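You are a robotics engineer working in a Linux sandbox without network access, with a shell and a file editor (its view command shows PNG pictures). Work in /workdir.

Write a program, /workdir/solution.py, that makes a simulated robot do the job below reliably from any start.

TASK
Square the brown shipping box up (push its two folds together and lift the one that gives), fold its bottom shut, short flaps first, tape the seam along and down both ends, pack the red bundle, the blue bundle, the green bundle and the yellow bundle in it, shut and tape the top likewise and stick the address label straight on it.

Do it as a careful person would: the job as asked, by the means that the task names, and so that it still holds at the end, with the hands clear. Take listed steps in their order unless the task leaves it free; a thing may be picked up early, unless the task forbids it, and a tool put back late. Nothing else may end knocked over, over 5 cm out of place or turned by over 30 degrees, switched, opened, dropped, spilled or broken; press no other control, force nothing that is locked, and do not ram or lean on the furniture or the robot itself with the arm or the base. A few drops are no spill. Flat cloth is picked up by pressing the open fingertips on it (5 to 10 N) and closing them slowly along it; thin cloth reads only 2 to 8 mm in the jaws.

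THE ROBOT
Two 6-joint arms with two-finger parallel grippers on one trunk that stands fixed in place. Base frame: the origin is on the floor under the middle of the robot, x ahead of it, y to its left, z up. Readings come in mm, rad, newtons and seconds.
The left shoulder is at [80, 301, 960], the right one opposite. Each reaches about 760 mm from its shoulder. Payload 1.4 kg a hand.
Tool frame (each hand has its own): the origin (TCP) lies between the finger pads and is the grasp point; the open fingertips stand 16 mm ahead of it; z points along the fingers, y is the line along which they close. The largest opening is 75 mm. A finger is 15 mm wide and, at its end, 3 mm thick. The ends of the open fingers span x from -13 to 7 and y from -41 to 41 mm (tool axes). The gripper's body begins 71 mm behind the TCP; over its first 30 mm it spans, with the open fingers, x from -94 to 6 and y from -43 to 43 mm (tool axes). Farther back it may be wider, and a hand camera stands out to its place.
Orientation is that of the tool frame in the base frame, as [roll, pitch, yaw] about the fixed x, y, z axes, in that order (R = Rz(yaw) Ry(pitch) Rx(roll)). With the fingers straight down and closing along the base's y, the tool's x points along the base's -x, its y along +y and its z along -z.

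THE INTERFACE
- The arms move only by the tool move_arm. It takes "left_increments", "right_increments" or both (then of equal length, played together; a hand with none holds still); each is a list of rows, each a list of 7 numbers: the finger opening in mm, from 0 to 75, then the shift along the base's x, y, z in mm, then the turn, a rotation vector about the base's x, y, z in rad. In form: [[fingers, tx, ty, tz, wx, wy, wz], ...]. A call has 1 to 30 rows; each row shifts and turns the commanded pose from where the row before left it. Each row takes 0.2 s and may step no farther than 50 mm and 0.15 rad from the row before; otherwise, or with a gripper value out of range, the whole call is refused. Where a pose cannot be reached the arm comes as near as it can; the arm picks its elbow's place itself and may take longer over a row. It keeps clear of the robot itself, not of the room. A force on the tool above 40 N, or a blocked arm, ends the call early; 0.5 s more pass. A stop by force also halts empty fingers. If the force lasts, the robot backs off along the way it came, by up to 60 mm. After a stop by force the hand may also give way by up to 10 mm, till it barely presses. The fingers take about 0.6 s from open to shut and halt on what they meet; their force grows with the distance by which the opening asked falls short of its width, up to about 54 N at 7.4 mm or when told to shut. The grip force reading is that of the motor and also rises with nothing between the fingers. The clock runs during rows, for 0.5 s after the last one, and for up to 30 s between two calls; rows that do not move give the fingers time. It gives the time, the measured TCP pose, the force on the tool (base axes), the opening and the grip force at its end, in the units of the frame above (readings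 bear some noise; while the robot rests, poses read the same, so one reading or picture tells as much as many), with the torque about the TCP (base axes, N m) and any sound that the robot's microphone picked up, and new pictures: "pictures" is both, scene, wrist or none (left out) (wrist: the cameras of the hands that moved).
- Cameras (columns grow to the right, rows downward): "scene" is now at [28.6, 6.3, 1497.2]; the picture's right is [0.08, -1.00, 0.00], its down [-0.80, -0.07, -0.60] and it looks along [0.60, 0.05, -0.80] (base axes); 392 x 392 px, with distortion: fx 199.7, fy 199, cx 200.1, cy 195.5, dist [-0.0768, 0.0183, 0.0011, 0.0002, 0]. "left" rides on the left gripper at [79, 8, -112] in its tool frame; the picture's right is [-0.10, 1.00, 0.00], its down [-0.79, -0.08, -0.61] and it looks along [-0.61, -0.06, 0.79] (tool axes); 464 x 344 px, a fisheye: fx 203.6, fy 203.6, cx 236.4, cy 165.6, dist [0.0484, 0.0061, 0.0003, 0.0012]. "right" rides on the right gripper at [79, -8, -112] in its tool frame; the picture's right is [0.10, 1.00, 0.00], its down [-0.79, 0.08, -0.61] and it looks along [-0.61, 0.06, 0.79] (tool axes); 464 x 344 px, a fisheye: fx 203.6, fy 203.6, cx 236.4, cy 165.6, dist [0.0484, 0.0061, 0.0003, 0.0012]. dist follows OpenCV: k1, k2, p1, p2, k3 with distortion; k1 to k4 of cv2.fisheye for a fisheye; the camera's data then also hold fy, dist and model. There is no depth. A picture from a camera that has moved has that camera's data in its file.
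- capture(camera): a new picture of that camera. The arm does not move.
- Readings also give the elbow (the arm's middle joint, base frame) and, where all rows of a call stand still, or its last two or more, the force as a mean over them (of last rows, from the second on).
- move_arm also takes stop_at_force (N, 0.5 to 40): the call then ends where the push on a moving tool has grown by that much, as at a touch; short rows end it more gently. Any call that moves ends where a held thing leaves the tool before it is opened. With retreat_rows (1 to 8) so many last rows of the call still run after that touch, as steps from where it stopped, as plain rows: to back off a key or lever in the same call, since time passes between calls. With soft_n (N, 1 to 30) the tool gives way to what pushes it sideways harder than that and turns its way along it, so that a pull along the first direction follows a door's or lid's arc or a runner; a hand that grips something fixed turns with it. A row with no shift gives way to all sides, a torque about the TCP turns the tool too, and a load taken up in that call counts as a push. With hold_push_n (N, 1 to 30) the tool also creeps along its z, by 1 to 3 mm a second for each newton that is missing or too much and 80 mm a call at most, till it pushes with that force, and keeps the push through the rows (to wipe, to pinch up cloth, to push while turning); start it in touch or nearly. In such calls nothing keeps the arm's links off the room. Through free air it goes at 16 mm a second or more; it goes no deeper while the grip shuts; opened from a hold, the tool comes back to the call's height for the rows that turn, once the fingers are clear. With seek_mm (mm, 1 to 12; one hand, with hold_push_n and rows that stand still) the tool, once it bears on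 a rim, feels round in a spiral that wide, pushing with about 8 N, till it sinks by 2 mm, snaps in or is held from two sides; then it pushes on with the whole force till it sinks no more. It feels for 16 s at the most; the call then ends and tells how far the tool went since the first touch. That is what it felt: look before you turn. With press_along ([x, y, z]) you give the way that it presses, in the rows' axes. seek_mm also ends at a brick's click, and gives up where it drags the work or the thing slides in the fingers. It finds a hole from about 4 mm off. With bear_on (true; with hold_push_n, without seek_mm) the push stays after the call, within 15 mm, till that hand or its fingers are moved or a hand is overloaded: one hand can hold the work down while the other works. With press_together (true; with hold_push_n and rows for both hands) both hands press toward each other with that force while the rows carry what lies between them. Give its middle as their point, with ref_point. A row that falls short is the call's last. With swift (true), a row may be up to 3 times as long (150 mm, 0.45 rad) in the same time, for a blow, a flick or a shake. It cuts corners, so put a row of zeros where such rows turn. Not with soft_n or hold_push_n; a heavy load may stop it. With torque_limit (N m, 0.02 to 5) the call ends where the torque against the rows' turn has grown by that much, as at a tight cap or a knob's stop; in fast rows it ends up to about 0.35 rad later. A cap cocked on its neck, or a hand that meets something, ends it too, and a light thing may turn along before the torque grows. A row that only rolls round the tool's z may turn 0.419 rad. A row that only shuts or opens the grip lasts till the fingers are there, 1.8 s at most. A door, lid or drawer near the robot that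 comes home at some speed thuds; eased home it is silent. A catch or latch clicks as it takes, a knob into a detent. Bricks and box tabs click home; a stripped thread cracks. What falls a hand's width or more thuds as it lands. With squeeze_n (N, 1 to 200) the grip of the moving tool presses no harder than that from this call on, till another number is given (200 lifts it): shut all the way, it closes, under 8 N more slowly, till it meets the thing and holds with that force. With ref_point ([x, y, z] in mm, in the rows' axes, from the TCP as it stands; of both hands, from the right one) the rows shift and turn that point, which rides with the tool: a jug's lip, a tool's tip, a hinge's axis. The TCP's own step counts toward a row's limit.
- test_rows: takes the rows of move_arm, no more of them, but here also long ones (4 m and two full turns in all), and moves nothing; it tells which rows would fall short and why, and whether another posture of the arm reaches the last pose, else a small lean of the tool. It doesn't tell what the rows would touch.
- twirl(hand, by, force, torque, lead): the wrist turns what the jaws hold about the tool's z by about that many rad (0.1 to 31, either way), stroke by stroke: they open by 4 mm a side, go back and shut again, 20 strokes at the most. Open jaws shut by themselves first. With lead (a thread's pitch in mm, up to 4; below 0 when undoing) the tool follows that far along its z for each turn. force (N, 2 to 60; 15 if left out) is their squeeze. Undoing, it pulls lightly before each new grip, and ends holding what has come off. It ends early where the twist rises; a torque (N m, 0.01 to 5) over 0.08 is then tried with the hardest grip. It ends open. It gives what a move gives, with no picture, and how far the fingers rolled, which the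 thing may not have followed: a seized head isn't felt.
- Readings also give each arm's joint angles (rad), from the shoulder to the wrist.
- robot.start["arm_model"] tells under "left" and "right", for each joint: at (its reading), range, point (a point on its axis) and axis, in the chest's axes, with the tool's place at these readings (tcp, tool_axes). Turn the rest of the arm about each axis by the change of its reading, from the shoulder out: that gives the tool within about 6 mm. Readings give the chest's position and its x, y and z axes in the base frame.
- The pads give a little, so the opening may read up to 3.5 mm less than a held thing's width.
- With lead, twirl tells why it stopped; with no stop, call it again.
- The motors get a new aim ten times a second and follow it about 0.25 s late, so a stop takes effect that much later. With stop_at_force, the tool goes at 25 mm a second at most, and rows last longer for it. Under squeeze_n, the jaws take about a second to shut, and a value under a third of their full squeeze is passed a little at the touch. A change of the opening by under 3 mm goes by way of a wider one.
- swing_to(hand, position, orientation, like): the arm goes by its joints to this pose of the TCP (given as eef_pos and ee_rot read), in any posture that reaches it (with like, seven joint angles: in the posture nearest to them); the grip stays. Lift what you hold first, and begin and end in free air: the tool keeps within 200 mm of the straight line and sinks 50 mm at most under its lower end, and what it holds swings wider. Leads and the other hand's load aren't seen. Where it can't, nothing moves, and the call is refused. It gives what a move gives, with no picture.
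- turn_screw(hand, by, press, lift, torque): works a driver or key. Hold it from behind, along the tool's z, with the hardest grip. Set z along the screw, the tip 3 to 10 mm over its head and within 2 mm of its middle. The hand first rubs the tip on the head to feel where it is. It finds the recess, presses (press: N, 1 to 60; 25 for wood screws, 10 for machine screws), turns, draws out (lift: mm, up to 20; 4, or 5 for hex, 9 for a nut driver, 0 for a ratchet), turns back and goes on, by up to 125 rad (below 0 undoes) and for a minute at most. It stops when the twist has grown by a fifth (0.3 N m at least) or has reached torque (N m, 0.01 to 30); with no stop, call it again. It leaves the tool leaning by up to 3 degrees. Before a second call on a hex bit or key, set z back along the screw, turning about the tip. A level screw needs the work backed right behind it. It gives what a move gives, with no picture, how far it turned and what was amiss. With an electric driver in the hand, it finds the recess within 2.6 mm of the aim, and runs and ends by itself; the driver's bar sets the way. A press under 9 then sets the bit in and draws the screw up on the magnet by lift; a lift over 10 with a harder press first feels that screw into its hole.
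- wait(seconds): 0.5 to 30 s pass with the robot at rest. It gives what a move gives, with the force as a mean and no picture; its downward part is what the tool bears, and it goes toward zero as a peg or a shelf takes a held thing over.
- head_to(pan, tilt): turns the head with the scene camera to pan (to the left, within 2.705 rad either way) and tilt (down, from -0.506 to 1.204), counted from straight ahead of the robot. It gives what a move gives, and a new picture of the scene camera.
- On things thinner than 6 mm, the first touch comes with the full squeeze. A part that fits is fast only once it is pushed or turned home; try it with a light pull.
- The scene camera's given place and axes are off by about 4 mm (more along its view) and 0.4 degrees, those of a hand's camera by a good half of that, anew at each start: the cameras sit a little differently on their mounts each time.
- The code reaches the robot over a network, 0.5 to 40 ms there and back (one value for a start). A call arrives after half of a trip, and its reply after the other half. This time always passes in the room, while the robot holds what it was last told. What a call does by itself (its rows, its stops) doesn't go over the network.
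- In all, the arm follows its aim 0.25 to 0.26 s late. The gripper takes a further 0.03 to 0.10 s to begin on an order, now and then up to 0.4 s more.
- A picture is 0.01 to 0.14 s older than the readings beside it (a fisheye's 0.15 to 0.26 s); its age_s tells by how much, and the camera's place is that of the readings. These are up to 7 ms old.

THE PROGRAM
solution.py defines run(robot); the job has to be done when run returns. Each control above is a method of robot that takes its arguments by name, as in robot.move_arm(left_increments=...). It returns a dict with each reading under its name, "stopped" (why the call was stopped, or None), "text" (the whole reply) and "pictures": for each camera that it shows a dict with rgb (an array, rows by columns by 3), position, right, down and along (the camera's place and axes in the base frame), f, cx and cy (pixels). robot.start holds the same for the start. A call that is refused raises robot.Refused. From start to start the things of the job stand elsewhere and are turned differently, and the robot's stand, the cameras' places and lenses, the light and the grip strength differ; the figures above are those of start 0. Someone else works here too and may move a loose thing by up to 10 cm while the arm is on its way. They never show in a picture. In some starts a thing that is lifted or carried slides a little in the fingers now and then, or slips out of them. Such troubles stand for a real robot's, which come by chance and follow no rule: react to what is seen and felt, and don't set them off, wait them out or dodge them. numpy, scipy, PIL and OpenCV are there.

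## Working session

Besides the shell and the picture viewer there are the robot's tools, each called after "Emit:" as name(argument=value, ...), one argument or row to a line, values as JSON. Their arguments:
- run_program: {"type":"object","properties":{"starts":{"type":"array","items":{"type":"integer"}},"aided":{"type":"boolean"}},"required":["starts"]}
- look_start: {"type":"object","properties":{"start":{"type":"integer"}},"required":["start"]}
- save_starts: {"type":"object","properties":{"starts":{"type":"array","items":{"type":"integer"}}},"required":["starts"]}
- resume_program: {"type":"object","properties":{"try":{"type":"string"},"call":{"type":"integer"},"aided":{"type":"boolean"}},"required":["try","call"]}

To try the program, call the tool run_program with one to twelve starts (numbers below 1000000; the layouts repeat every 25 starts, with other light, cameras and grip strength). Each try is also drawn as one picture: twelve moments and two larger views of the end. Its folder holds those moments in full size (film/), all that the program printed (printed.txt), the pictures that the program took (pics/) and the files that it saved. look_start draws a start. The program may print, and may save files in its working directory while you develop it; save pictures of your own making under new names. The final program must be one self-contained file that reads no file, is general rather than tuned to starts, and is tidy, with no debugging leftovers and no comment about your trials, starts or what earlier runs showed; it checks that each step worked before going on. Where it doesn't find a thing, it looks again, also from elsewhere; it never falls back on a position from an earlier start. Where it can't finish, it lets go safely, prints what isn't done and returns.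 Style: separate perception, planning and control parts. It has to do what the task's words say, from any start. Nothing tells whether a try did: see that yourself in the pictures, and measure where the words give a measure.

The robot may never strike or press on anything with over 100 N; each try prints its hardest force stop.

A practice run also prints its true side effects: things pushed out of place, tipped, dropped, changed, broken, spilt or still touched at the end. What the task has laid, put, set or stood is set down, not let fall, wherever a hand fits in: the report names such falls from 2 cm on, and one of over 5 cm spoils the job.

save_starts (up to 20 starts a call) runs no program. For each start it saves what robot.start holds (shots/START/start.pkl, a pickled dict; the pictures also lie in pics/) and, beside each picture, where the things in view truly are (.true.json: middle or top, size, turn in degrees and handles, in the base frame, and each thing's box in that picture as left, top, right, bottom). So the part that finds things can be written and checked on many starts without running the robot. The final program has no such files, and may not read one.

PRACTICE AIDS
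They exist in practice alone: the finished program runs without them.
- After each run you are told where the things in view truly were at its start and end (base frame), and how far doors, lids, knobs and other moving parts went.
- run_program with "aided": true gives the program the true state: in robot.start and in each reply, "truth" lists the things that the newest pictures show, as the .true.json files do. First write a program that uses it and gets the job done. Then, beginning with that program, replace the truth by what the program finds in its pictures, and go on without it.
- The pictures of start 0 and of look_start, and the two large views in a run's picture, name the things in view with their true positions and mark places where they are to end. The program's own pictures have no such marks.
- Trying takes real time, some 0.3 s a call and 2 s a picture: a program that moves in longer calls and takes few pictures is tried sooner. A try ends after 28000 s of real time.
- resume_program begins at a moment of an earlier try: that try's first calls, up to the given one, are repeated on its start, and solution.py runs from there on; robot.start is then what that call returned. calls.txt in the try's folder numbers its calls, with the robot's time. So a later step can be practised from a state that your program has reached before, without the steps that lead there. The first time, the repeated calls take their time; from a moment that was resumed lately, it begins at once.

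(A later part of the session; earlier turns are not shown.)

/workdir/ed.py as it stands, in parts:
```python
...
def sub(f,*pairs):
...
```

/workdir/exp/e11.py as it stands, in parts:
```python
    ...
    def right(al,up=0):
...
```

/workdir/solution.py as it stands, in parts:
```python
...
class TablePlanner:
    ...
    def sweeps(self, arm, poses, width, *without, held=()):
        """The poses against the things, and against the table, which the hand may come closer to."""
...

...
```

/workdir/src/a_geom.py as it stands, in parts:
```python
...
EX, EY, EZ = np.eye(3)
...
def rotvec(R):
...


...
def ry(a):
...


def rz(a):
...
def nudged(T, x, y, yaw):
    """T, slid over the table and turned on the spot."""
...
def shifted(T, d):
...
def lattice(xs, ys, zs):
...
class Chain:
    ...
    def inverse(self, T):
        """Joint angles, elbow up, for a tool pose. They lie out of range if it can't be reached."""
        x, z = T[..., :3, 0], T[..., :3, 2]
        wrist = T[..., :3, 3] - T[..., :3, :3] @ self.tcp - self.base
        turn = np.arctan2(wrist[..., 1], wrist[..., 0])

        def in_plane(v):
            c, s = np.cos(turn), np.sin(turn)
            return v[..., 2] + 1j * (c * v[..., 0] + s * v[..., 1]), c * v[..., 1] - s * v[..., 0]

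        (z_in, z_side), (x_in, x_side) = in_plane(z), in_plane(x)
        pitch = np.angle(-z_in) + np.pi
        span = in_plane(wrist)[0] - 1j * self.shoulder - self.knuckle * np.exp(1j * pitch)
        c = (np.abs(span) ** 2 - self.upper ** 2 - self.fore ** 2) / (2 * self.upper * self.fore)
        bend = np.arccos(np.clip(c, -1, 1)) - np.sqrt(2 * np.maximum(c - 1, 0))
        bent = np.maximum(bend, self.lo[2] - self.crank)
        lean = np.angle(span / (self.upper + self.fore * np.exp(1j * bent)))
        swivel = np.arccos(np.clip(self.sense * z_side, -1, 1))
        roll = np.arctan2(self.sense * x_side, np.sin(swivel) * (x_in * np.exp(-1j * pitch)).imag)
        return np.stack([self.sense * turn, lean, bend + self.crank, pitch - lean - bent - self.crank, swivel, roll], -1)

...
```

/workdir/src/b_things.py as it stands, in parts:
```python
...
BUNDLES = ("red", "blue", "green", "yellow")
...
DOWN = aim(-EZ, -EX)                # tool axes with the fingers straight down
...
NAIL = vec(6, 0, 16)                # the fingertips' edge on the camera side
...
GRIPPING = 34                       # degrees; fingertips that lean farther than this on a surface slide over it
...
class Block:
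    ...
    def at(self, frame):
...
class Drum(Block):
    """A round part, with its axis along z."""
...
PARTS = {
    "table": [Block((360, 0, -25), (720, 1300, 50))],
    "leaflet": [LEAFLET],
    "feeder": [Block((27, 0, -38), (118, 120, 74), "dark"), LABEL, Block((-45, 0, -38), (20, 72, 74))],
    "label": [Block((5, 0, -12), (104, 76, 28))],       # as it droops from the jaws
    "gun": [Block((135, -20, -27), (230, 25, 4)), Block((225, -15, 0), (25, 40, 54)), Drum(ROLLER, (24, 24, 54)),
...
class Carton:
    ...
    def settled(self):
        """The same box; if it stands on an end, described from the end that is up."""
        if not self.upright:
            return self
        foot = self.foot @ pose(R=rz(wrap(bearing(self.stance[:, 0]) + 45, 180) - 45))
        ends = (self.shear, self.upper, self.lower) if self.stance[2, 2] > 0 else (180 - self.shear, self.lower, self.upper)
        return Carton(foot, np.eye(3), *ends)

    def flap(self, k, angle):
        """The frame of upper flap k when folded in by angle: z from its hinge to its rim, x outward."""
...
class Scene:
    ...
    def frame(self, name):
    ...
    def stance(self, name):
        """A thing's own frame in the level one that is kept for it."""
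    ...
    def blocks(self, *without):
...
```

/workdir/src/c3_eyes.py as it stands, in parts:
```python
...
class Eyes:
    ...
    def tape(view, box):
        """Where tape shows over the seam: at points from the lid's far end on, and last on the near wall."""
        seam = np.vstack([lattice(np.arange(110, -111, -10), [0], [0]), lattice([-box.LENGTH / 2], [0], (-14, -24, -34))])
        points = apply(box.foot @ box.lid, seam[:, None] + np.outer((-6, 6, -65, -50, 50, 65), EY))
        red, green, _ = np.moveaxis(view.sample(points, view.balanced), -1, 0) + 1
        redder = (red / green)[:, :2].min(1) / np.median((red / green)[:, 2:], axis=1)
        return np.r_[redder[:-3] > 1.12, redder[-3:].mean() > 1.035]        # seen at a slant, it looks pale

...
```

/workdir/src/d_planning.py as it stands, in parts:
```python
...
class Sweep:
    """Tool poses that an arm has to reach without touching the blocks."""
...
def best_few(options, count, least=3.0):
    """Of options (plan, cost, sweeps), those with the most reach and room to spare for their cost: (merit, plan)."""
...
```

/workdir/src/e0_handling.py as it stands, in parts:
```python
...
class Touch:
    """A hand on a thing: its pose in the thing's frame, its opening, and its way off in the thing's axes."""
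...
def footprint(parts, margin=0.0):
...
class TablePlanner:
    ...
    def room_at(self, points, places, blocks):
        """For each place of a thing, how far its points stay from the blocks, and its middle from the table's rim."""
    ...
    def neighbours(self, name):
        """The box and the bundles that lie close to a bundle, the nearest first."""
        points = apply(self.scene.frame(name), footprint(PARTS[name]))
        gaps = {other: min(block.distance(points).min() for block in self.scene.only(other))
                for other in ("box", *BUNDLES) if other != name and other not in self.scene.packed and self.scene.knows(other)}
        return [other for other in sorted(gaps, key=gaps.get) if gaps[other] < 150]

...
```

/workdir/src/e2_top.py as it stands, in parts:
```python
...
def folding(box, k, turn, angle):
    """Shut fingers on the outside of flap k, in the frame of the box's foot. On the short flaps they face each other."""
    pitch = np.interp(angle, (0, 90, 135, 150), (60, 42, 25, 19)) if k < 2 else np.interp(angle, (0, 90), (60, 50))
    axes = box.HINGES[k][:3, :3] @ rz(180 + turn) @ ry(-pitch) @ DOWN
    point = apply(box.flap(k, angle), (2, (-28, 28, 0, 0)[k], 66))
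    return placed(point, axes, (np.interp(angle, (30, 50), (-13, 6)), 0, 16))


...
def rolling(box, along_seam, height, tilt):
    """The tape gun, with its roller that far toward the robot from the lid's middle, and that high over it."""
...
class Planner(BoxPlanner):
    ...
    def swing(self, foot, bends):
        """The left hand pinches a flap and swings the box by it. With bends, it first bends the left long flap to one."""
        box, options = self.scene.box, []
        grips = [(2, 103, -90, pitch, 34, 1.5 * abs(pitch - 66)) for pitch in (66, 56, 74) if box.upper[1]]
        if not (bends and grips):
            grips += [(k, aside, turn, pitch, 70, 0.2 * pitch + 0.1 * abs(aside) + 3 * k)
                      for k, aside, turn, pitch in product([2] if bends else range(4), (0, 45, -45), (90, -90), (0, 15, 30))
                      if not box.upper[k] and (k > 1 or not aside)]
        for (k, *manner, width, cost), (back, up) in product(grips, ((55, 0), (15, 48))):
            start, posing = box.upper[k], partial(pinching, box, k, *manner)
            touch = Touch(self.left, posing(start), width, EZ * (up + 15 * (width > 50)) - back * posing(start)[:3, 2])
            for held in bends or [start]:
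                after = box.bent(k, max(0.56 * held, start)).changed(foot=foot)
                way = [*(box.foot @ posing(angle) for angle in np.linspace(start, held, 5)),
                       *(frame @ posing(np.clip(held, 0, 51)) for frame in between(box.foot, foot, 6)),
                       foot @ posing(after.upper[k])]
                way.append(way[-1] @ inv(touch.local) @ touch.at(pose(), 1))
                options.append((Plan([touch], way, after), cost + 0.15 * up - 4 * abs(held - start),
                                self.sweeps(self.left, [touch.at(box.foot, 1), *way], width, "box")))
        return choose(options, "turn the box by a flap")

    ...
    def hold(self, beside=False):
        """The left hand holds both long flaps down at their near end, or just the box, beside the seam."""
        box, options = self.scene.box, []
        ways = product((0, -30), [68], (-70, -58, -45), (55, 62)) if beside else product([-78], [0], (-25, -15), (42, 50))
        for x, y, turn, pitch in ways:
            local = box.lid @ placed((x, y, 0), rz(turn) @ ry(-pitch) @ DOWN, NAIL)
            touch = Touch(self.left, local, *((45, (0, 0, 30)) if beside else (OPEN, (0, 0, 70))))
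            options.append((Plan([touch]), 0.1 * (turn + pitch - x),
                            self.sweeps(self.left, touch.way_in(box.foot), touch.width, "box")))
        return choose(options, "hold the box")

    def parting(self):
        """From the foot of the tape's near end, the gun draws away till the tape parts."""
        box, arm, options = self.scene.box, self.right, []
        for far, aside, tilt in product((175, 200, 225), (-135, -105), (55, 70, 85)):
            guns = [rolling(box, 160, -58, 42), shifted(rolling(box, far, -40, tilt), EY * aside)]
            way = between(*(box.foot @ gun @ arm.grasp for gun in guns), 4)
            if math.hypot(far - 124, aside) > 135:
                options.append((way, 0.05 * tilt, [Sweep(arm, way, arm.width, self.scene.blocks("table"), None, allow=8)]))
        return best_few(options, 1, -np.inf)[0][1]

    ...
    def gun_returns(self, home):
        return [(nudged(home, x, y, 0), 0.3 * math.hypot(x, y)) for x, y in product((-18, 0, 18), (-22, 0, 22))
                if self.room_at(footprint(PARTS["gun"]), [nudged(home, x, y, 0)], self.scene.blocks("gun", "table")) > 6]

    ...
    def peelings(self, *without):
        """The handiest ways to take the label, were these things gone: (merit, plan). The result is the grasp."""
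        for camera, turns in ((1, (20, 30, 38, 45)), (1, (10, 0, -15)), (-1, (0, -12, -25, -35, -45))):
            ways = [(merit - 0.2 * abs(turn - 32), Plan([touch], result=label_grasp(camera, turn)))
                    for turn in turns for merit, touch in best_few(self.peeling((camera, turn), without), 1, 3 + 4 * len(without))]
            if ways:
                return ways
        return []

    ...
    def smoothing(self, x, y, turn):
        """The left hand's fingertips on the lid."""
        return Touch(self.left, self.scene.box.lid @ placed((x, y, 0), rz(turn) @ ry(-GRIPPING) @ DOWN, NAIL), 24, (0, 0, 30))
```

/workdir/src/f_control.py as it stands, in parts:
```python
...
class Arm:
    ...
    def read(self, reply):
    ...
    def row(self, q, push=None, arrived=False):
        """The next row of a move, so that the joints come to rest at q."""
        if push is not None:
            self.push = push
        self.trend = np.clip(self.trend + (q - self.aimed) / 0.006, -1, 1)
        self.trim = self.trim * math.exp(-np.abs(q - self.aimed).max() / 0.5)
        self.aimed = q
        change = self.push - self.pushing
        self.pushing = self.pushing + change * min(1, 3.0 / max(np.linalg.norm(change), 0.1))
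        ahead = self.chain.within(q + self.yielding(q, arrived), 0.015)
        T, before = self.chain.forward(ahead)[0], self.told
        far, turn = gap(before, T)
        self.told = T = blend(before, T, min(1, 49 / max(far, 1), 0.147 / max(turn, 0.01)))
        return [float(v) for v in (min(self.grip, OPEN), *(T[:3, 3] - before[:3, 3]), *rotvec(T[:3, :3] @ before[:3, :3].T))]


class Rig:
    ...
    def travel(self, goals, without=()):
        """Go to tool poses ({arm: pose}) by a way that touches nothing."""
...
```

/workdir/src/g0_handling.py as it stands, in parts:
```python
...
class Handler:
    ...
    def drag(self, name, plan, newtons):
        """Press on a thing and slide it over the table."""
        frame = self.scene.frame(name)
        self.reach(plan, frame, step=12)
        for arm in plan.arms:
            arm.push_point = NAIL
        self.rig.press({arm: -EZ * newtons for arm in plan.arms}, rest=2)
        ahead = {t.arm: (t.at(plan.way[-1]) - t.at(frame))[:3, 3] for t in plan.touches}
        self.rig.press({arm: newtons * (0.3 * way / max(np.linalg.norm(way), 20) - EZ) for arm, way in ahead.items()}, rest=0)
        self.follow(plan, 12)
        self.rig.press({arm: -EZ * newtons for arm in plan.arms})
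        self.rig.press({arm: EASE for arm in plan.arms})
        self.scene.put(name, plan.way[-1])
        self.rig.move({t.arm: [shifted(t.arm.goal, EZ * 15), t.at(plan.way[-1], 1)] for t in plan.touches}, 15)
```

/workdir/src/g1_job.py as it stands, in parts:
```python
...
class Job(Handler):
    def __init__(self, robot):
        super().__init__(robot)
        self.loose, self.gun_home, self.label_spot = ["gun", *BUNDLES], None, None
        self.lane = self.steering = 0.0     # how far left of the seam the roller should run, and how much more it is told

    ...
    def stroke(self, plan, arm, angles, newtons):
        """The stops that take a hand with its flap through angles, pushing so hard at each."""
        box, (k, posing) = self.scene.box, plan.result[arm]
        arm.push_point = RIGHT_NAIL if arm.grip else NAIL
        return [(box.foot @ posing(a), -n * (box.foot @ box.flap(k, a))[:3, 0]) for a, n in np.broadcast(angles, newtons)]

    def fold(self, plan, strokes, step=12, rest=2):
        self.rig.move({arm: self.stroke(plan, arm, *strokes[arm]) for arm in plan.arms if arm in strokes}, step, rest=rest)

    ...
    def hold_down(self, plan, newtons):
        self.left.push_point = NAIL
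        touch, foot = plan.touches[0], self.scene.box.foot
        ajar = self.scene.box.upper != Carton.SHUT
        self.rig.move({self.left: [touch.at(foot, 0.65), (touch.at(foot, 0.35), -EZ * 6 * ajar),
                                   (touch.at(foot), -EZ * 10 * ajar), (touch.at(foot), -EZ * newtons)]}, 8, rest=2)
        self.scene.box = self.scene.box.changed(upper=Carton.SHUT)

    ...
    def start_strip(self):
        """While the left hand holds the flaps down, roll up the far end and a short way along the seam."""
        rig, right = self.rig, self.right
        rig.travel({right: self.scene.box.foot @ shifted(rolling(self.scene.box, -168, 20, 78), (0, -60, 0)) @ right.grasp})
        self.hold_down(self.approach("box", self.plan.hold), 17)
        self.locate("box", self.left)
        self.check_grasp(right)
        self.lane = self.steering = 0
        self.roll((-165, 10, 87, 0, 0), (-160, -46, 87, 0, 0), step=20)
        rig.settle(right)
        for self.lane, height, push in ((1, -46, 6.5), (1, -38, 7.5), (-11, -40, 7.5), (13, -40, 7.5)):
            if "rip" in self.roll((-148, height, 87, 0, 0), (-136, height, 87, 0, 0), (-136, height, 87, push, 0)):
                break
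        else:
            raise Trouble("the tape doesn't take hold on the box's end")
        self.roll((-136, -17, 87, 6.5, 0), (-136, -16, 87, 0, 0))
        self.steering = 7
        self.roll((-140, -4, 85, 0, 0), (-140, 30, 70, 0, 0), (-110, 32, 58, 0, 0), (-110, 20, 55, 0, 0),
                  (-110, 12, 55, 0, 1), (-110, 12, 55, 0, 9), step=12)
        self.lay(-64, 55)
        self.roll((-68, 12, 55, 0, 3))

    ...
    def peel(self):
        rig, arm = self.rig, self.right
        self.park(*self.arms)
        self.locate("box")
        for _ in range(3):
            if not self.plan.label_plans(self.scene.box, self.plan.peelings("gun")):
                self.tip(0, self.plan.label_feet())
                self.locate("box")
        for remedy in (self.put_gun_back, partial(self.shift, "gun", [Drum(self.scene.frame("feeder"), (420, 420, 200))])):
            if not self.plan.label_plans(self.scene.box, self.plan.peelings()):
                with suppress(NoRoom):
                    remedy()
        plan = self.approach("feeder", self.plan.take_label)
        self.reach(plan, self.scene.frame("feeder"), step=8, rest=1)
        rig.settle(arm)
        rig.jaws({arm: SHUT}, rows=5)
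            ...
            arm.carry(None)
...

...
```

```bash
cd /workdir && awk 'length>120{print FILENAME":"FNR": "length}' src/*.py | tr '\n' ' '; echo; cat src/c0_view.py src/c1_match.py src/c2_calib.py; cat tmp/fall.txt | cut -c1-200
```

```text
src/a_geom.py:179: 121 src/b_things.py:153: 124 src/c1_match.py:59: 121 src/c1_match.py:90: 123 src/c2_calib.py:80: 121 src/c3_eyes.py:109: 122 src/e0_handling.py:107: 127 src/e2_top.py:5: 121 src/e2_top.py:61: 121 src/e2_top.py:67: 122 src/e2_top.py:72: 124 src/e2_top.py:103: 122 src/e2_top.py:118: 123 src/e2_top.py:153: 121 src/e2_top.py:170: 131 src/e2_top.py:205: 126 src/f_control.py:117: 125 src/g0_handling.py:209: 126 src/g1_job.py:8: 122 src/g1_job.py:192: 122 src/g1_job.py:195: 123 src/g1_job.py:240: 121 src/g1_job.py:301: 123 src/g1_job.py:340: 124 src/g1_job.py:479: 123 
# ============================================================================
# Perception: pictures and colours
# ============================================================================
COLOURS = {"brown": (33, 0.03, 0.27), "orange": (30, 0.25, 0.5), "red": (3, 0.05, 0.55), "yellow": (53, 0.05, 0.45),
           "green": (122, 0.03, 0.3), "blue": (-143, 0.03, 0.4)}    # hue; saturation from none to all of it


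def ramp(value, none, full):
    return np.clip((value - none) / (full - none), 0, 1)


def lookup(image, pixels):
    return cv2.remap(image, pixels.astype(np.float32), None, cv2.INTER_LINEAR)


def chroma(rgb):
    """Hue and saturation, as a complex number."""
    r, g, b = np.moveaxis(rgb, -1, 0)
    return (2 * r - g - b + 1.732j * (g - b)) / (r + g + b + 12)


def likeness(rgb, colour, level=1.0):
    """How much (0 to 1) each pixel shows of a colour. Level is the brightness of the surroundings."""
    tint = chroma(rgb)
    if colour in COLOURS:
        hue, none, full = COLOURS[colour]
        tint = tint * np.exp(-1j * rad(hue))
        share = ramp(tint.real, none, full) * ramp(np.abs(tint.imag) - 0.15 * tint.real, 0.08, 0.03)
    else:
        limits = (1.05, 1.4) if colour == "white" else (0.95, 0.65)
        share = ramp(rgb.mean(-1) / level, *limits) * ramp(np.abs(tint), 0.3, 0.15)
    return share.astype(np.float32)


class View:
    """One picture with its lens and its camera's pose."""

    def __init__(self, picture, camera="scene"):
        self.camera, self.q = camera, None
        self.rgb = np.asarray(picture["rgb"], np.uint8)
        U, _, Vt = np.linalg.svd(np.column_stack([picture[k] for k in ("right", "down", "along")]))
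        self.pose = self.nominal = pose(picture["position"], U @ Vt)
        self.focal = vec(picture["f"], picture.get("fy", picture["f"]))
        self.centre = vec(picture["cx"], picture["cy"])
        self.fisheye = picture.get("model") == "fisheye"
        self.dist = np.r_[picture.get("dist", []), np.zeros(5)][:5]
        self.clear = np.zeros(self.rgb.shape[:2], np.uint8)     # where the robot doesn't hide the room
        cv2.circle(self.clear, tuple(self.centre.astype(int)), 228 if self.fisheye else 1000, 1, -1)

    def _bend(self, xy):
        k1, k2, p1, p2, k3 = self.dist
        x, y = xy[..., 0], xy[..., 1]
        r2 = np.minimum(x * x + y * y, 4.0)
        g = 1 + r2 * (k1 + r2 * (k2 + r2 * k3))
        return np.stack([x * g + 2 * p1 * x * y + p2 * (r2 + 2 * x * x),
                         y * g + p1 * (r2 + 2 * y * y) + 2 * p2 * x * y], -1)

    def _fish(self, a):
        k, a2 = self.dist, a * a
        return a * (1 + a2 * (k[0] + a2 * (k[1] + a2 * (k[2] + a2 * k[3]))))

    def project(self, points, camera=None):
        c = apply(inv(self.pose if camera is None else camera), points)
        if self.fisheye:
            r = np.maximum(np.hypot(c[..., 0], c[..., 1]), 1e-9)
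            xy = c[..., :2] * (self._fish(np.arctan2(r, c[..., 2])) / r)[..., None]
        else:
            xy = self._bend(c[..., :2] / np.maximum(c[..., 2:], 1.0))
        return xy * self.focal + self.centre

    def sample(self, points, image=None):
        """The picture's values at a grid of points in space."""
        return lookup(self.rgb if image is None else image, self.project(points))

    def hide(self, middles, radii, margin=9.0):
        """Blank out what balls in space cover."""
        local = apply(inv(self.pose), middles)
        far = np.linalg.norm(local, axis=1)
        seen = (far > radii + 50) & (local[:, 2] > 0.3 * far)
        sizes = (radii + margin) * self.focal[0] / (far if self.fisheye else np.maximum(local[:, 2], 1) * 0.85)
        for pixel, size in zip(self.project(middles[seen]).round().astype(int), sizes[seen]):
            cv2.circle(self.clear, tuple(pixel), int(size), 0, -1)
        self.clear = cv2.morphologyEx(self.clear, cv2.MORPH_OPEN, np.ones((7, 7)))

    @cached_property
    def balanced(self):
        """The picture without its colour cast."""
        rgb = self.rgb.astype(np.float32)
        pixels = rgb[(rgb.max(-1) < 245) & (rgb.min(-1) > 55)][::7]
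        tint = chroma(pixels)
        grey = np.abs(tint) <= np.percentile(np.abs(tint), 30)
        for _ in range(4):
            grey = np.abs(tint - tint[grey].mean()) <= max(0.06, np.percentile(np.abs(tint - tint[grey].mean()), 10))
        cast = pixels[grey].mean(0) * np.float32([0.98, 1.0, 1.025])
        return rgb * (cast.mean() / cast)


class Patch:
    """A view redrawn on the x-y plane of a frame."""

    def __init__(self, view, frame, half_size, pitch, hidden_by=()):
        self.frame, self.pitch = frame, pitch
        self.corner, self.eye = -np.array(half_size, float), apply(inv(frame), view.pose[:3, 3])
        x, y = np.meshgrid(*(np.arange(-h, h, pitch) for h in half_size))
        pixels = view.project(apply(frame, np.dstack([x, y, 0 * x])))
        self.rgb, self.clear = lookup(view.balanced, pixels), lookup(view.clear, pixels)
        for block in hidden_by:
            self.paint(self.clear, block.corners(), 0)
        self.level = np.median(self.rgb[self.clear > 0].mean(-1)) + 1 if self.clear.any() else 1.0

    def paint(self, canvas, corners, value):
        """Draw the outline of a convex body, as far as it lies ahead of the camera."""
        rays = apply(inv(self.frame), corners) - self.eye
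        depth = -rays[:, 2:] - 25
        if depth.min() < 0:
            ahead = depth[:, 0] > 0
            a, b, da, db = rays[ahead, None], rays[~ahead], depth[ahead, None], depth[~ahead]
            rays = np.vstack([rays[ahead], *(a + (b - a) * da / (da - db))])
        if len(rays):
            pixels = (self.eye[:2] - rays[:, :2] * self.eye[2] / rays[:, 2:] - self.corner) / self.pitch
            cv2.fillConvexPoly(canvas, cv2.convexHull(np.round(pixels * 16).astype(np.int32)), value, shift=4)

    def evidence(self, colour):
        """For (over 0) or against this colour; 0 where the view is hidden. White in shadow looks like the table."""
        against, favour = (-0.15, 0.4) if colour == "white" else (-1, 1)
        return (against + (favour - against) * likeness(self.rgb, colour, self.level)) * self.clear


# ============================================================================
# Perception: finding things by their coloured outlines
# ============================================================================
def climb(merit, start, steps, rounds=5):
    """Pattern search for the values with the highest merit."""
    best = np.array(start, float)
    top = merit(best)
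    moves = np.diag(np.array(steps, float))
    moves = [*moves, *(a + s * b for i, a in enumerate(moves) for b in moves[:i] for s in (1, -1))]
    for scale in 0.5 ** np.arange(rounds):
        for _ in range(12):
            before = top
            for move, sign in product(moves, (1, -1)):
                trial = best + sign * scale * move
                value = merit(trial)
                if value > top:
                    best, top = trial, value
            if top == before:
                break
    return best


class Overlay:
    """Lays coloured parts over a patch and tells how well they fit."""

    def __init__(self, patch, parts):
        self.patch = patch
        self.colours = sorted({p.colour for p in parts if p.colour})
        self.evidence = [patch.evidence(c) for c in self.colours]

    def masks(self, parts, place):
        canvas, eye = np.zeros_like(self.patch.clear), apply(inv(place) @ self.patch.frame, self.patch.eye)
        for part in parts:
            if part.shows_from(eye):
                self.patch.paint(canvas, apply(place, part.corners()), [None, *self.colours].index(part.colour))
        return [canvas == 1 + k for k in range(len(self.colours))]

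    def merit(self, parts, place):
        return sum(e[m].sum() for e, m in zip(self.evidence, self.masks(parts, place)))

    def tally(self, parts, place):
        """Pixel counts: of the thing, of it in view, of the right colour there, and of that colour just around it."""
        masks = self.masks(parts, place)
        whole = np.any(masks, axis=0)
        size = 2 * int(0.07 * math.sqrt(whole.sum())) + 3
        around = (cv2.dilate(whole.astype(np.uint8), np.ones((size, size))) > 0) & ~whole
        return (whole.sum(), self.patch.clear[whole].sum(), sum((e[m] > 0).sum() for e, m in zip(self.evidence, masks)),
                sum((e[around] > 0).sum() for e, c in zip(self.evidence, self.colours) if c != "dark"))


class Sighting:
    """A thing fitted into views, starting from a guess. Shape gives its parts for any further unknowns."""

    def __init__(self, views, shape, guess, hidden_by=(), unknowns=(), steps=()):
        parts = shape(*unknowns)
        corners = np.vstack([p.corners() for p in parts if p.colour])
        middle, radius = (corners.max(0) + corners.min(0)) / 2, np.linalg.norm(np.ptp(corners, axis=0)) / 2
        centre, half = apply(guess, middle), 1.25 * radius + 40
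        overlays = [Overlay(Patch(v, pose(centre, aim(v.pose[:3, 3] - centre, EX + 0.01 * EY)), (half, half), half / 110,
                                  hidden_by), parts) for v in views]
        start, steps = vec(0, 0, 0, *unknowns), vec(8, 8, deg(8 / radius), *steps)

        def guessed(v):
            return shape(*v[3:]), guess @ pose(middle + (v[0], v[1], 0), rz(v[2])) @ pose(-middle)

        def merit(v):
            thing = guessed(v)
            return sum(o.merit(*thing) for o in overlays) - 3 * np.abs((v - start) / steps).sum()

        best = climb(merit, start, steps)
        parts, self.place = guessed(best)
        self.unknowns = best[3:]
        self.explains = merit(best) * half ** 2     # how much of the picture; for comparing different shapes
        whole, clear, inside, spilt = np.array([o.tally(parts, self.place) for o in overlays], float).T
        self.shown = (clear / np.maximum(whole, 1)).max()
        self.worth = ramp(self.shown, 0.05, 0.35) * inside.sum() / max((clear + spilt).sum(), 1)     # 1 is perfect


def likely_places(view, parts, guess, half_size, turns, hidden_by=(), count=4):
    """The places, within half_size of a guess, at which the parts best cover their colours."""
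    frame = pose(guess[:3, 3])
    overlay = Overlay(Patch(view, frame, half_size, 4.0, hidden_by), parts)
    found = []
    for turn in turns:
        place = nudged(guess, 0, 0, turn)
        masks = overlay.masks(parts, place)
        whole = np.any(masks, axis=0)
        x, y, w, h = cv2.boundingRect(np.uint8(whole))
        shown, *merits = (cv2.matchTemplate(np.float32(image), np.float32(m[y:y + h, x:x + w]), cv2.TM_CCORR)
                          / max(m.sum(), 1) for image, m in zip([overlay.patch.clear, *overlay.evidence], [whole, *masks]))
        _, top, _, (u, v) = cv2.minMaxLoc(sum(merits) - 2 * ramp(shown, 0.35, 0.15))
        found.append((top, nudged(place, 4.0 * (u - x), 4.0 * (v - y), 0)))
    places = []
    for _, place in sorted(found, key=lambda f: -f[0]):
        if not any(near(place, better, 70, 0.4) for better in places):
            places.append(place)
    return places[:count]


def along(segments, count):
    """Points spread over segments, and the segments' directions there."""
    segments = np.asarray(segments, float)
    s = np.linspace(0.04, 0.96, count)[:, None]
    points = segments[:, :1] * (1 - s) + segments[:, 1:] * s
    return points.reshape(-1, 3), np.repeat([unit(b - a) for a, b in segments], count, axis=0)


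def edge_pixels(view, points, directions, camera=None):
    """Where edge points show, and the picture's direction toward the edge's left (seen from above or the front)."""
    pixels = view.project(points, camera)
    tangent = view.project(points + directions, camera) - pixels
    return pixels, tangent[..., ::-1] * (1, -1) / (np.linalg.norm(tangent, axis=-1, keepdims=True) + 1e-9)


def contrast(view, points, directions, blur):
    """By what share the picture is brighter on the left of each edge point than on its right."""
    shade = cv2.GaussianBlur(np.log(view.balanced.mean(-1) + 20), (0, 0), blur)
    pixels, left = edge_pixels(view, points, directions)
    a, b = pixels + 1.3 * blur * left, pixels - 1.3 * blur * left
    return (lookup(shade, a) - lookup(shade, b)) * lookup(view.clear, a) * lookup(view.clear, b)


LEAFLET_EDGES = along([LEAFLET.corners()[list(ends)] for ends in ((2, 0), (0, 1), (1, 3), (3, 2))], 16)


def find_leaflet(view):
    """The foot of the instruction card that leans behind the box."""
    points, directions = LEAFLET_EDGES
    feet = lattice(np.arange(540, 920, 5), np.arange(-300, 350, 5), [TABLE])
    turns = range(-20, 21, 2)
    merit = np.array([np.clip(contrast(view, points @ rz(t).T + feet[:, None], directions @ rz(t).T, 1.0), -0.15, 0.15)
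                      .mean(1) for t in turns])
    turn, foot = np.unravel_index(merit.argmax(), merit.shape)
    return pose(feet[foot], rz(turns[turn]))


def find_table(view):
    """The middle of the table's front edge: the farthest long line across, and between its two side edges."""
    def strength(segments, places):
        points, directions = along(segments, 50)
        rows = np.array([apply(T, points) for T in places]), np.array([directions @ T[:3, :3].T for T in places])
        return np.minimum(np.abs(contrast(view, *rows, 0.7)), 0.1).mean(1) / 0.1

    places = [pose((x, 0, TABLE), rz(turn)) for x in range(160, 420, 3) for turn in np.arange(-14, 14.1, 0.5)]
    front = strength([((0, -520, 0), (0, 520, 0))], places)
    farthest = max(T[0, 3] for T, s in zip(places, front) if s > 0.75 * front.max())
    edge = max(zip(places, front), key=lambda f: f[1] * (f[0][0, 3] > farthest - 7))[0]
    places = [edge @ pose(EY * y) for y in range(-220, 221, 4)]
    return places[strength([((20, y, 0), (700, y, 0)) for y in (-650, 650)], places).argmax()]


# ============================================================================
# Perception: calibrating arms and cameras on the flat box and the instruction card
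# ============================================================================
def flat_box_rims(from_outside):
    """The flat box's outline, anticlockwise: its lower edges if seen from outside, else its upper ones."""
    a, za, b, zb = (133.5, 6, 135.5, 0) if from_outside else (135.5, 14, 133.5, 8)
    fold = 203.5
    return along([((a, -195, za), (a, -45, za)), ((b, 45, zb), (b, 195, zb)), ((128, fold, zb), (-128, fold, zb)),
                  ((-b, 195, zb), (-b, 45, zb)), ((-a, -45, za), (-a, -195, za)),
                  ((-128, -fold, za), (128, -fold, za))], 12)


class Calibration:
    """Fits the errors of joints, arm bases and camera mounts, so that known edges fall where the views show them."""
    ARM = np.r_[np.radians([0.4, 0.4, 0.6, 2.5, 1.2, 3.0]), [10.0] * 3]     # likely sizes of the unknowns
    MOUNT = np.r_[[2.0] * 3, np.radians([0.25] * 3)]
    HEAD = np.r_[4.0, 4.0, 6.0, np.radians([0.4] * 3)]
    WOBBLE = np.r_[[0.8] * 3, np.radians([0.2] * 3)]
    THINGS = vec(30, 30, 10, 30, 30, 10, 0.5)
    RIMS = flat_box_rims(False), flat_box_rims(True)
    SLOTS = along([((55 * s, 35, 13), (130 * s, 35, 13)) for s in (1, -1)], 10)
    KINDS = np.repeat(["rim", "slot", "card"], [len(RIMS[0][0]), len(SLOTS[0]), len(LEAFLET_EDGES[0])])

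    def __init__(self, arms, views, box_foot, leaflet):
        self.arms, self.views, self.first = arms, views, (box_foot, leaflet)
        sizes = [self.THINGS, self.HEAD] + [np.r_[self.ARM, self.MOUNT]] * 2 + [self.WOBBLE] * len(views)
        slots = np.split(np.arange(sum(map(len, sizes))), np.cumsum([len(s) for s in sizes]))
        self.slots = dict(zip(("things", "scene", "left", "right"), slots))
        self.used = [np.r_[slots[0], self.slots[v.camera], slots[4 + k]] for k, v in enumerate(views)]
        self.sizes = np.concatenate(sizes)
        self.values = np.zeros(len(self.sizes))
        for span in (26, 18, 12, 8, 6, 4, 3, 2.5, 2.5):
            self.improve([self.measure(v, self.values[u], span) for v, u in zip(views, self.used)], span)

    def things(self, v):
        return nudged(self.first[0], *v[:3]), nudged(self.first[1], *v[3:6]) @ pose(R=ry(v[6]))

    @staticmethod
    def error(v):
        return pose(v[:3], rot(v[3:6]))

    def camera(self, view, v):
        if view.camera == "scene":
            return view.nominal @ self.error(v[7:])
        arm = self.arms[view.camera]
        tool = pose(v[13:16]) @ arm.chain.forward(view.q + v[7:13])[0]
        return tool @ view.nominal @ self.error(v[16:22] + v[22:28])

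    def edges(self, view, v, eye):
        box, leaflet = self.things(v)
        (upper, way), (lower, _) = self.RIMS
        outside = ((apply(inv(box), eye) - upper) * np.cross(way, EZ)).sum(1, keepdims=True) > 0
        sets = ((box, (np.where(outside, lower, upper), way)), (box, self.SLOTS), (leaflet, LEAFLET_EDGES))
        return edge_pixels(view, np.vstack([apply(T, p) for T, (p, _) in sets]),
                           np.vstack([d @ T[:3, :3].T for T, (_, d) in sets]), self.camera(view, v))

    def measure(self, view, v, span):
        """Look across each edge for where it really shows."""
        pixels, left = self.edges(view, v, view.pose[:3, 3])
        lag = int(4 * max(1, span / 5))
        offsets = np.arange(-4 * span - lag, 4 * span + lag + 1) / 4
        across = pixels[:, None] + left[:, None] * offsets[:, None]
        rgb = lookup(cv2.GaussianBlur(view.balanced, (0, 0), 0.2 * lag), across)
        brown, shade = np.minimum((chroma(rgb) * np.exp(-1j * rad(33))).real, 0.36), np.log(rgb.mean(-1) + 20)
        a, b, c = np.s_[:, 2 * lag:], np.s_[:, lag:-lag], np.s_[:, :-2 * lag]
        kinds = self.KINDS[:, None]
        response = np.select([kinds == "rim", kinds == "slot"],
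                             [brown[a] - brown[c], shade[a] + shade[c] - 2 * shade[b]], shade[a] - shade[c])
        peak = response.argmax(1)
        clear = lookup(view.clear, across[:, ::2]).all(1) & ((self.KINDS != "card") | (span < 10))
        found = clear & (response.max(1) > 0.04) & (peak > 0) & (peak < response.shape[1] - 1)
        return pixels + left * offsets[lag + peak][:, None], left, found, clear

    def improve(self, measured, span):
        """Gauss-Newton steps with robust weights."""
        noise = max(0.4, span / 8)
        terms = []
        for view, used, (seen, left, found, _) in zip(self.views, self.used, measured):
            trials = self.values[used] + np.vstack([0 * used, np.diag(self.sizes[used]) * 1e-3])
            misses = np.array([((self.edges(view, v, view.pose[:3, 3])[0] - seen) * left).sum(1)[found] for v in trials])
            terms.append((used, misses[0], (misses[1:] - misses[0]).T * 1e3))
        step = np.zeros(len(self.values))
        for tolerance in noise * vec(8, 4, 2, 1.5, 1.5):
            normal, slope = np.eye(len(step)), self.values / self.sizes
            for used, miss, change in terms:
                weighted = change.T / (noise ** 2 * (1 + ((miss + change @ step[used]) / tolerance) ** 2))
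                normal[np.ix_(used, used)] += weighted @ change
                slope[used] += weighted @ miss
            step = -np.linalg.solve(normal, slope)
        self.values += step * self.sizes
        self.agreement = [(np.abs(miss + change @ step[used]) < 1).sum() / max(m[3].sum(), 20)
                          for (used, miss, change), m in zip(terms, measured)]

    def result(self, name):
        return self.values[self.slots[name]]
```

```bash
cd /workdir && cat src/*.py > tmp/before.py && cat > tmp/e.py <<'E'
exec(open('/workdir/ed.py').read())
def br(f, head, tail, indent):
    sub(f, head+' '+tail, head+'\n'+' '*indent+tail)
br('a_','bend + self.crank, pitch - lean - bent - self.crank,','swivel, roll], -1)',25)
sub('b_','''        ends = (self.shear, self.upper, self.lower) if self.stance[2, 2] > 0 else (180 - self.shear, self.lower, self.upper)
''','''        ends = ((self.shear, self.upper, self.lower) if self.stance[2, 2] > 0 else
                (180 - self.shear, self.lower, self.upper))
''')
sub('c1','''EX + 0.01 * EY)), (half, half), half / 110,
                                  hidden_by), parts)''','''EX + 0.01 * EY)),
                                  (half, half), half / 110, hidden_by), parts)''')
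br('c1','/ max(m.sum(), 1)','for image, m in',26)
br('c2','* left).sum(1)[found]','for v in trials])',31)
br('c3','lattice(np.arange(110, -111, -10), [0], [0]),','lattice([-box.LENGTH',26)
br('e0','for other in ("box", *BUNDLES)','if other != name',16)
sub('e2',"in the frame of the box's foot. On the short flaps they face each other.","in the frame of the box's foot. On short flaps they face each other.",
 "The left hand pinches a flap and swings the box by it. With bends, it first bends the left long flap to one.","The left hand pinches a flap and swings the box by it, after bending it to one of the bends, if any.",
 '''                      for k, aside, turn, pitch in product([2] if bends else range(4), (0, 45, -45), (90, -90), (0, 15, 30))
''','''                      for k, aside, turn, pitch
                      in product([2] if bends else range(4), (0, 45, -45), (90, -90), (0, 15, 30))
''',
 '''        ways = product((0, -30), [68], (-70, -58, -45), (55, 62)) if beside else product([-78], [0], (-25, -15), (42, 50))
''','''        ways = (product((0, -30), [68], (-70, -58, -45), (55, 62)) if beside else
                product([-78], [0], (-25, -15), (42, 50)))
''',
 '''                    for turn in turns for merit, touch in best_few(''','''                    for turn in turns
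                    for merit, touch in best_few(''',
 '''        return [(nudged(home, x, y, 0), 0.3 * math.hypot(x, y)) for x, y in product((-18, 0, 18), (-22, 0, 22))
                if self.room_at(footprint(PARTS["gun"]), [nudged(home, x, y, 0)], self.scene.blocks("gun", "table")) > 6]''',
 '''        points, things = footprint(PARTS["gun"]), self.scene.blocks("gun", "table")
        return [(nudged(home, x, y, 0), 0.3 * math.hypot(x, y)) for x, y in product((-18, 0, 18), (-22, 0, 22))
                if self.room_at(points, [nudged(home, x, y, 0)], things) > 6]''')
br('e2','touch = Touch(self.left, posing(start), width,','EZ * (up + 15',26)
br('e2','options.append((way, 0.05 * tilt,','[Sweep(arm, way',32)
br('e2','rz(turn) @ ry(-GRIPPING) @ DOWN, NAIL),','24, (0, 0, 30))',21)
br('f_','*(T[:3, 3] - before[:3, 3]),','*rotvec(T[:3, :3]',35)
br('g0','max(np.linalg.norm(way), 20) - EZ)','for arm, way in ahead',24)
sub('g1','# how far left of the seam the roller should run, and how much more it is told','# how far left of the seam the roller should run, and its correction',
 '''        for remedy in (self.put_gun_back, partial(self.shift, "gun", [Drum(self.scene.frame("feeder"), (420, 420, 200))])):
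''','''        round_feeder = [Drum(self.scene.frame("feeder"), (420, 420, 200))]
        for remedy in (self.put_gun_back, partial(self.shift, "gun", round_feeder)):
''',
 '''        rig.travel({right: self.scene.box.foot @ shifted(rolling(self.scene.box, -168, 20, 78), (0, -60, 0)) @ right.grasp})
''','''        waiting = shifted(rolling(self.scene.box, -168, 20, 78), (0, -60, 0))
        rig.travel({right: self.scene.box.foot @ waiting @ right.grasp})
''')
br('g1','box.flap(k, a))[:3, 0])','for a, n in np.broadcast',16)
br('g1','for arm in plan.arms if arm in strokes},','step, rest=rest)',22)
br('g1','-EZ * 10 * ajar), (touch.at(foot), -EZ * newtons)]},','8, rest=2)',22)
E
python3 tmp/e.py && cat src/*.py > tmp/after.py && awk 'length>120{print FILENAME":"FNR": "length}' src/*.py; python3 - <<'E'
import ast,difflib
a,b=(ast.unparse(ast.parse(open(f'/workdir/tmp/{n}.py').read())).splitlines() for n in('before','after'))
print('\n'.join(l[:170] for l in difflib.unified_diff(a,b,n=0,lineterm='')))
E
python3 -m pyflakes tmp/after.py 2>&1 | head; cat tmp/fall.txt | cut -c1-200
```

```text
src/e2_top.py:61: 121
src/g1_job.py:242: 121
src/g1_job.py:304: 123
--- 
+++ 
@@ -1274 +1274 @@
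-    """Shut fingers on the outside of flap k, in the frame of the box's foot. On the short flaps they face each other."""
+    """Shut fingers on the outside of flap k, in the frame of the box's foot. On short flaps they face each other."""
@@ -1327 +1327 @@
-        """The left hand pinches a flap and swings the box by it. With bends, it first bends the left long flap to one."""
+        """The left hand pinches a flap and swings the box by it, after bending it to one of the bends, if any."""
@@ -1403 +1403,2 @@
-        return [(nudged(home, x, y, 0), 0.3 * math.hypot(x, y)) for x, y in product((-18, 0, 18), (-22, 0, 22)) if self.room_at(footprint(PARTS['gun']), [nudged(home, x,
+        points, things = (footprint(PARTS['gun']), self.scene.blocks('gun', 'table'))
+        return [(nudged(home, x, y, 0), 0.3 * math.hypot(x, y)) for x, y in product((-18, 0, 18), (-22, 0, 22)) if self.room_at(points, [nudged(home, x, y, 0)], things) 
@@ -2239 +2240,2 @@
-        rig.travel({right: self.scene.box.foot @ shifted(rolling(self.scene.box, -168, 20, 78), (0, -60, 0)) @ right.grasp})
+        waiting = shifted(rolling(self.scene.box, -168, 20, 78), (0, -60, 0))
+        rig.travel({right: self.scene.box.foot @ waiting @ right.grasp})
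@@ -2376 +2378,2 @@
-        for remedy in (self.put_gun_back, partial(self.shift, 'gun', [Drum(self.scene.frame('feeder'), (420, 420, 200))])):
+        round_feeder = [Drum(self.scene.frame('feeder'), (420, 420, 200))]
+        for remedy in (self.put_gun_back, partial(self.shift, 'gun', round_feeder)):
python3.13: No module named pyflakes
0/0 ok S0 r473 a83 p:gun p:gun  t=210 cpu=10
1/0 ok S4 r364 a5 p:gun lean40>0 p:gun  t=222 cpu=12
```

```bash
cd /workdir && sed -n 61p src/e2_top.py; sed -n '242p;304p' src/g1_job.py; sleep 100; cat tmp/fall.txt | cut -c1-200
```

```text
                yield (touch, k, posing), 0.2 * abs(odd), self.sweeps(arm, [touch.at(box.foot, 1), *poses], width, "box")
        """Crease the long flaps in turn. The left hand stays astride its edge, so that the right can't shove the box."""
        """Roll on along the lid. If the tape isn't heard coming off the roll, press harder and a little to either side."""
0/0 ok S0 r473 a83 p:gun p:gun  t=210 cpu=10
1/0 ok S4 r364 a5 p:gun lean40>0 p:gun  t=222 cpu=12
2/0 ok S2 r477 a137 p:gun lean25>0 p:gun  t=244 cpu=16
4/0 ok S3 r449 a35 p:gun lean25>0 p:gun  t=220 cpu=13
3/0 ok S1 r558 a123 p:gun lean90>3 RAKE50 p:gun lean40>0 p:gun  t=249 cpu=47
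5/0 ok S1 r475 a48 p:gun lean90>3 p:gun lean25>0 p:gun  t=266 cpu=36
7/0 ok S0 r492 a-82 p:gun  t=193 cpu=0
6/0 ok S2 r607 a153 p:gun lean40>0 p:gun p:gun {'lay_gun_flat270.put:rgun': -6} t=269 cpu=26
9/0 ok S3 r593 a-165 p:gun lean25>0 p:gun {'lay_gun_flat270.put:rgun': -24} t=224 cpu=16
8/0 ok S1 r428 a-1 p:gun lean90>3 p:gun lean25>0 p:gun  t=263 cpu=35
10/0 ok S3 r435 a-27 p:gun lean25>0 p:gun  t=224 cpu=16
```

```bash
cd /workdir && cat > tmp/e.py <<'E'
exec(open('/workdir/ed.py').read())
sub('e2','''                yield (touch, k, posing), 0.2 * abs(odd), self.sweeps(arm, [touch.at(box.foot, 1), *poses], width, "box")
''','''                sweeps = self.sweeps(arm, [touch.at(box.foot, 1), *poses], width, "box")
                yield (touch, k, posing), 0.2 * abs(odd), sweeps
''')
sub('g1',"The left hand stays astride its edge, so that the right can't shove the box.","The left hand stays astride its edge, so the right can't shove the box.",
"If the tape isn't heard coming off the roll, press harder and a little to either side.","If the tape isn't heard coming off the roll, press harder and to either side.")
E
python3 tmp/e.py; cat src/*.py > solution.py; awk 'length>120' solution.py | wc -l; python3 -c "import runpy; runpy.run_path('solution.py')"; sleep 45; tail -4 tmp/fall.txt | cut -c1-200; cat fk.sh; timeout 500 python3 fake.py 3 9 2>&1 | cut -c1-300; cp -r src bak/src_074
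```

```text
0
12/0 ok S3 r531 a-163 p:gun lean25>0 p:gun {'lay_gun_flat270.put:rgun': -24} t=234 cpu=18
13/0 ok S0 r588 a-176 p:gun p:gun  t=197 cpu=6
14/0 ok S2 r411 a-23 p:gun lean25>0 p:gun {'lay_gun_flat270.put:rgun': -23} t=202 cpu=12
11/0 ok S1 r398 a44 RAKE30 p:gun lean90>3 p:gun lean25>0 p:gun {'lay_gun_flat270.reach:rgun': -1, 'lay_gun_flat270.drag:rgun': -1, 'lay_gun_flat270.follow:rgun': -1} t=237 cpu=60
# compact fake: only failures and unusual warnings
cd /workdir; python3 fake.py "$@" 2>&1 | sed "s/ [pd]:[a-z]*//g; s/'fold[0-9]*.fold:apart': -[1-4],\? \?//; s/'smooth[0-9]*.smooth:apart': -[1-5],\? \?//; s/'[a-z_0-9.]*:.slack': -1,\? \?//g" | grep -v "ok \({}\)\? t=" | tail -${T:-30}
3/0 ok p:gun d:box p:gun p:red p:blu p:gre p:gre RAKE45 p:yel p:gun p:gun  t=728 cpu=53
9/0 ok p:gun p:blu d:box p:gun p:gun RAKE38 p:red p:red p:blu p:gre RAKE45 p:yel p:gun p:gun {'lay_ready409.reach:lred': 0} t=773 cpu=77
```

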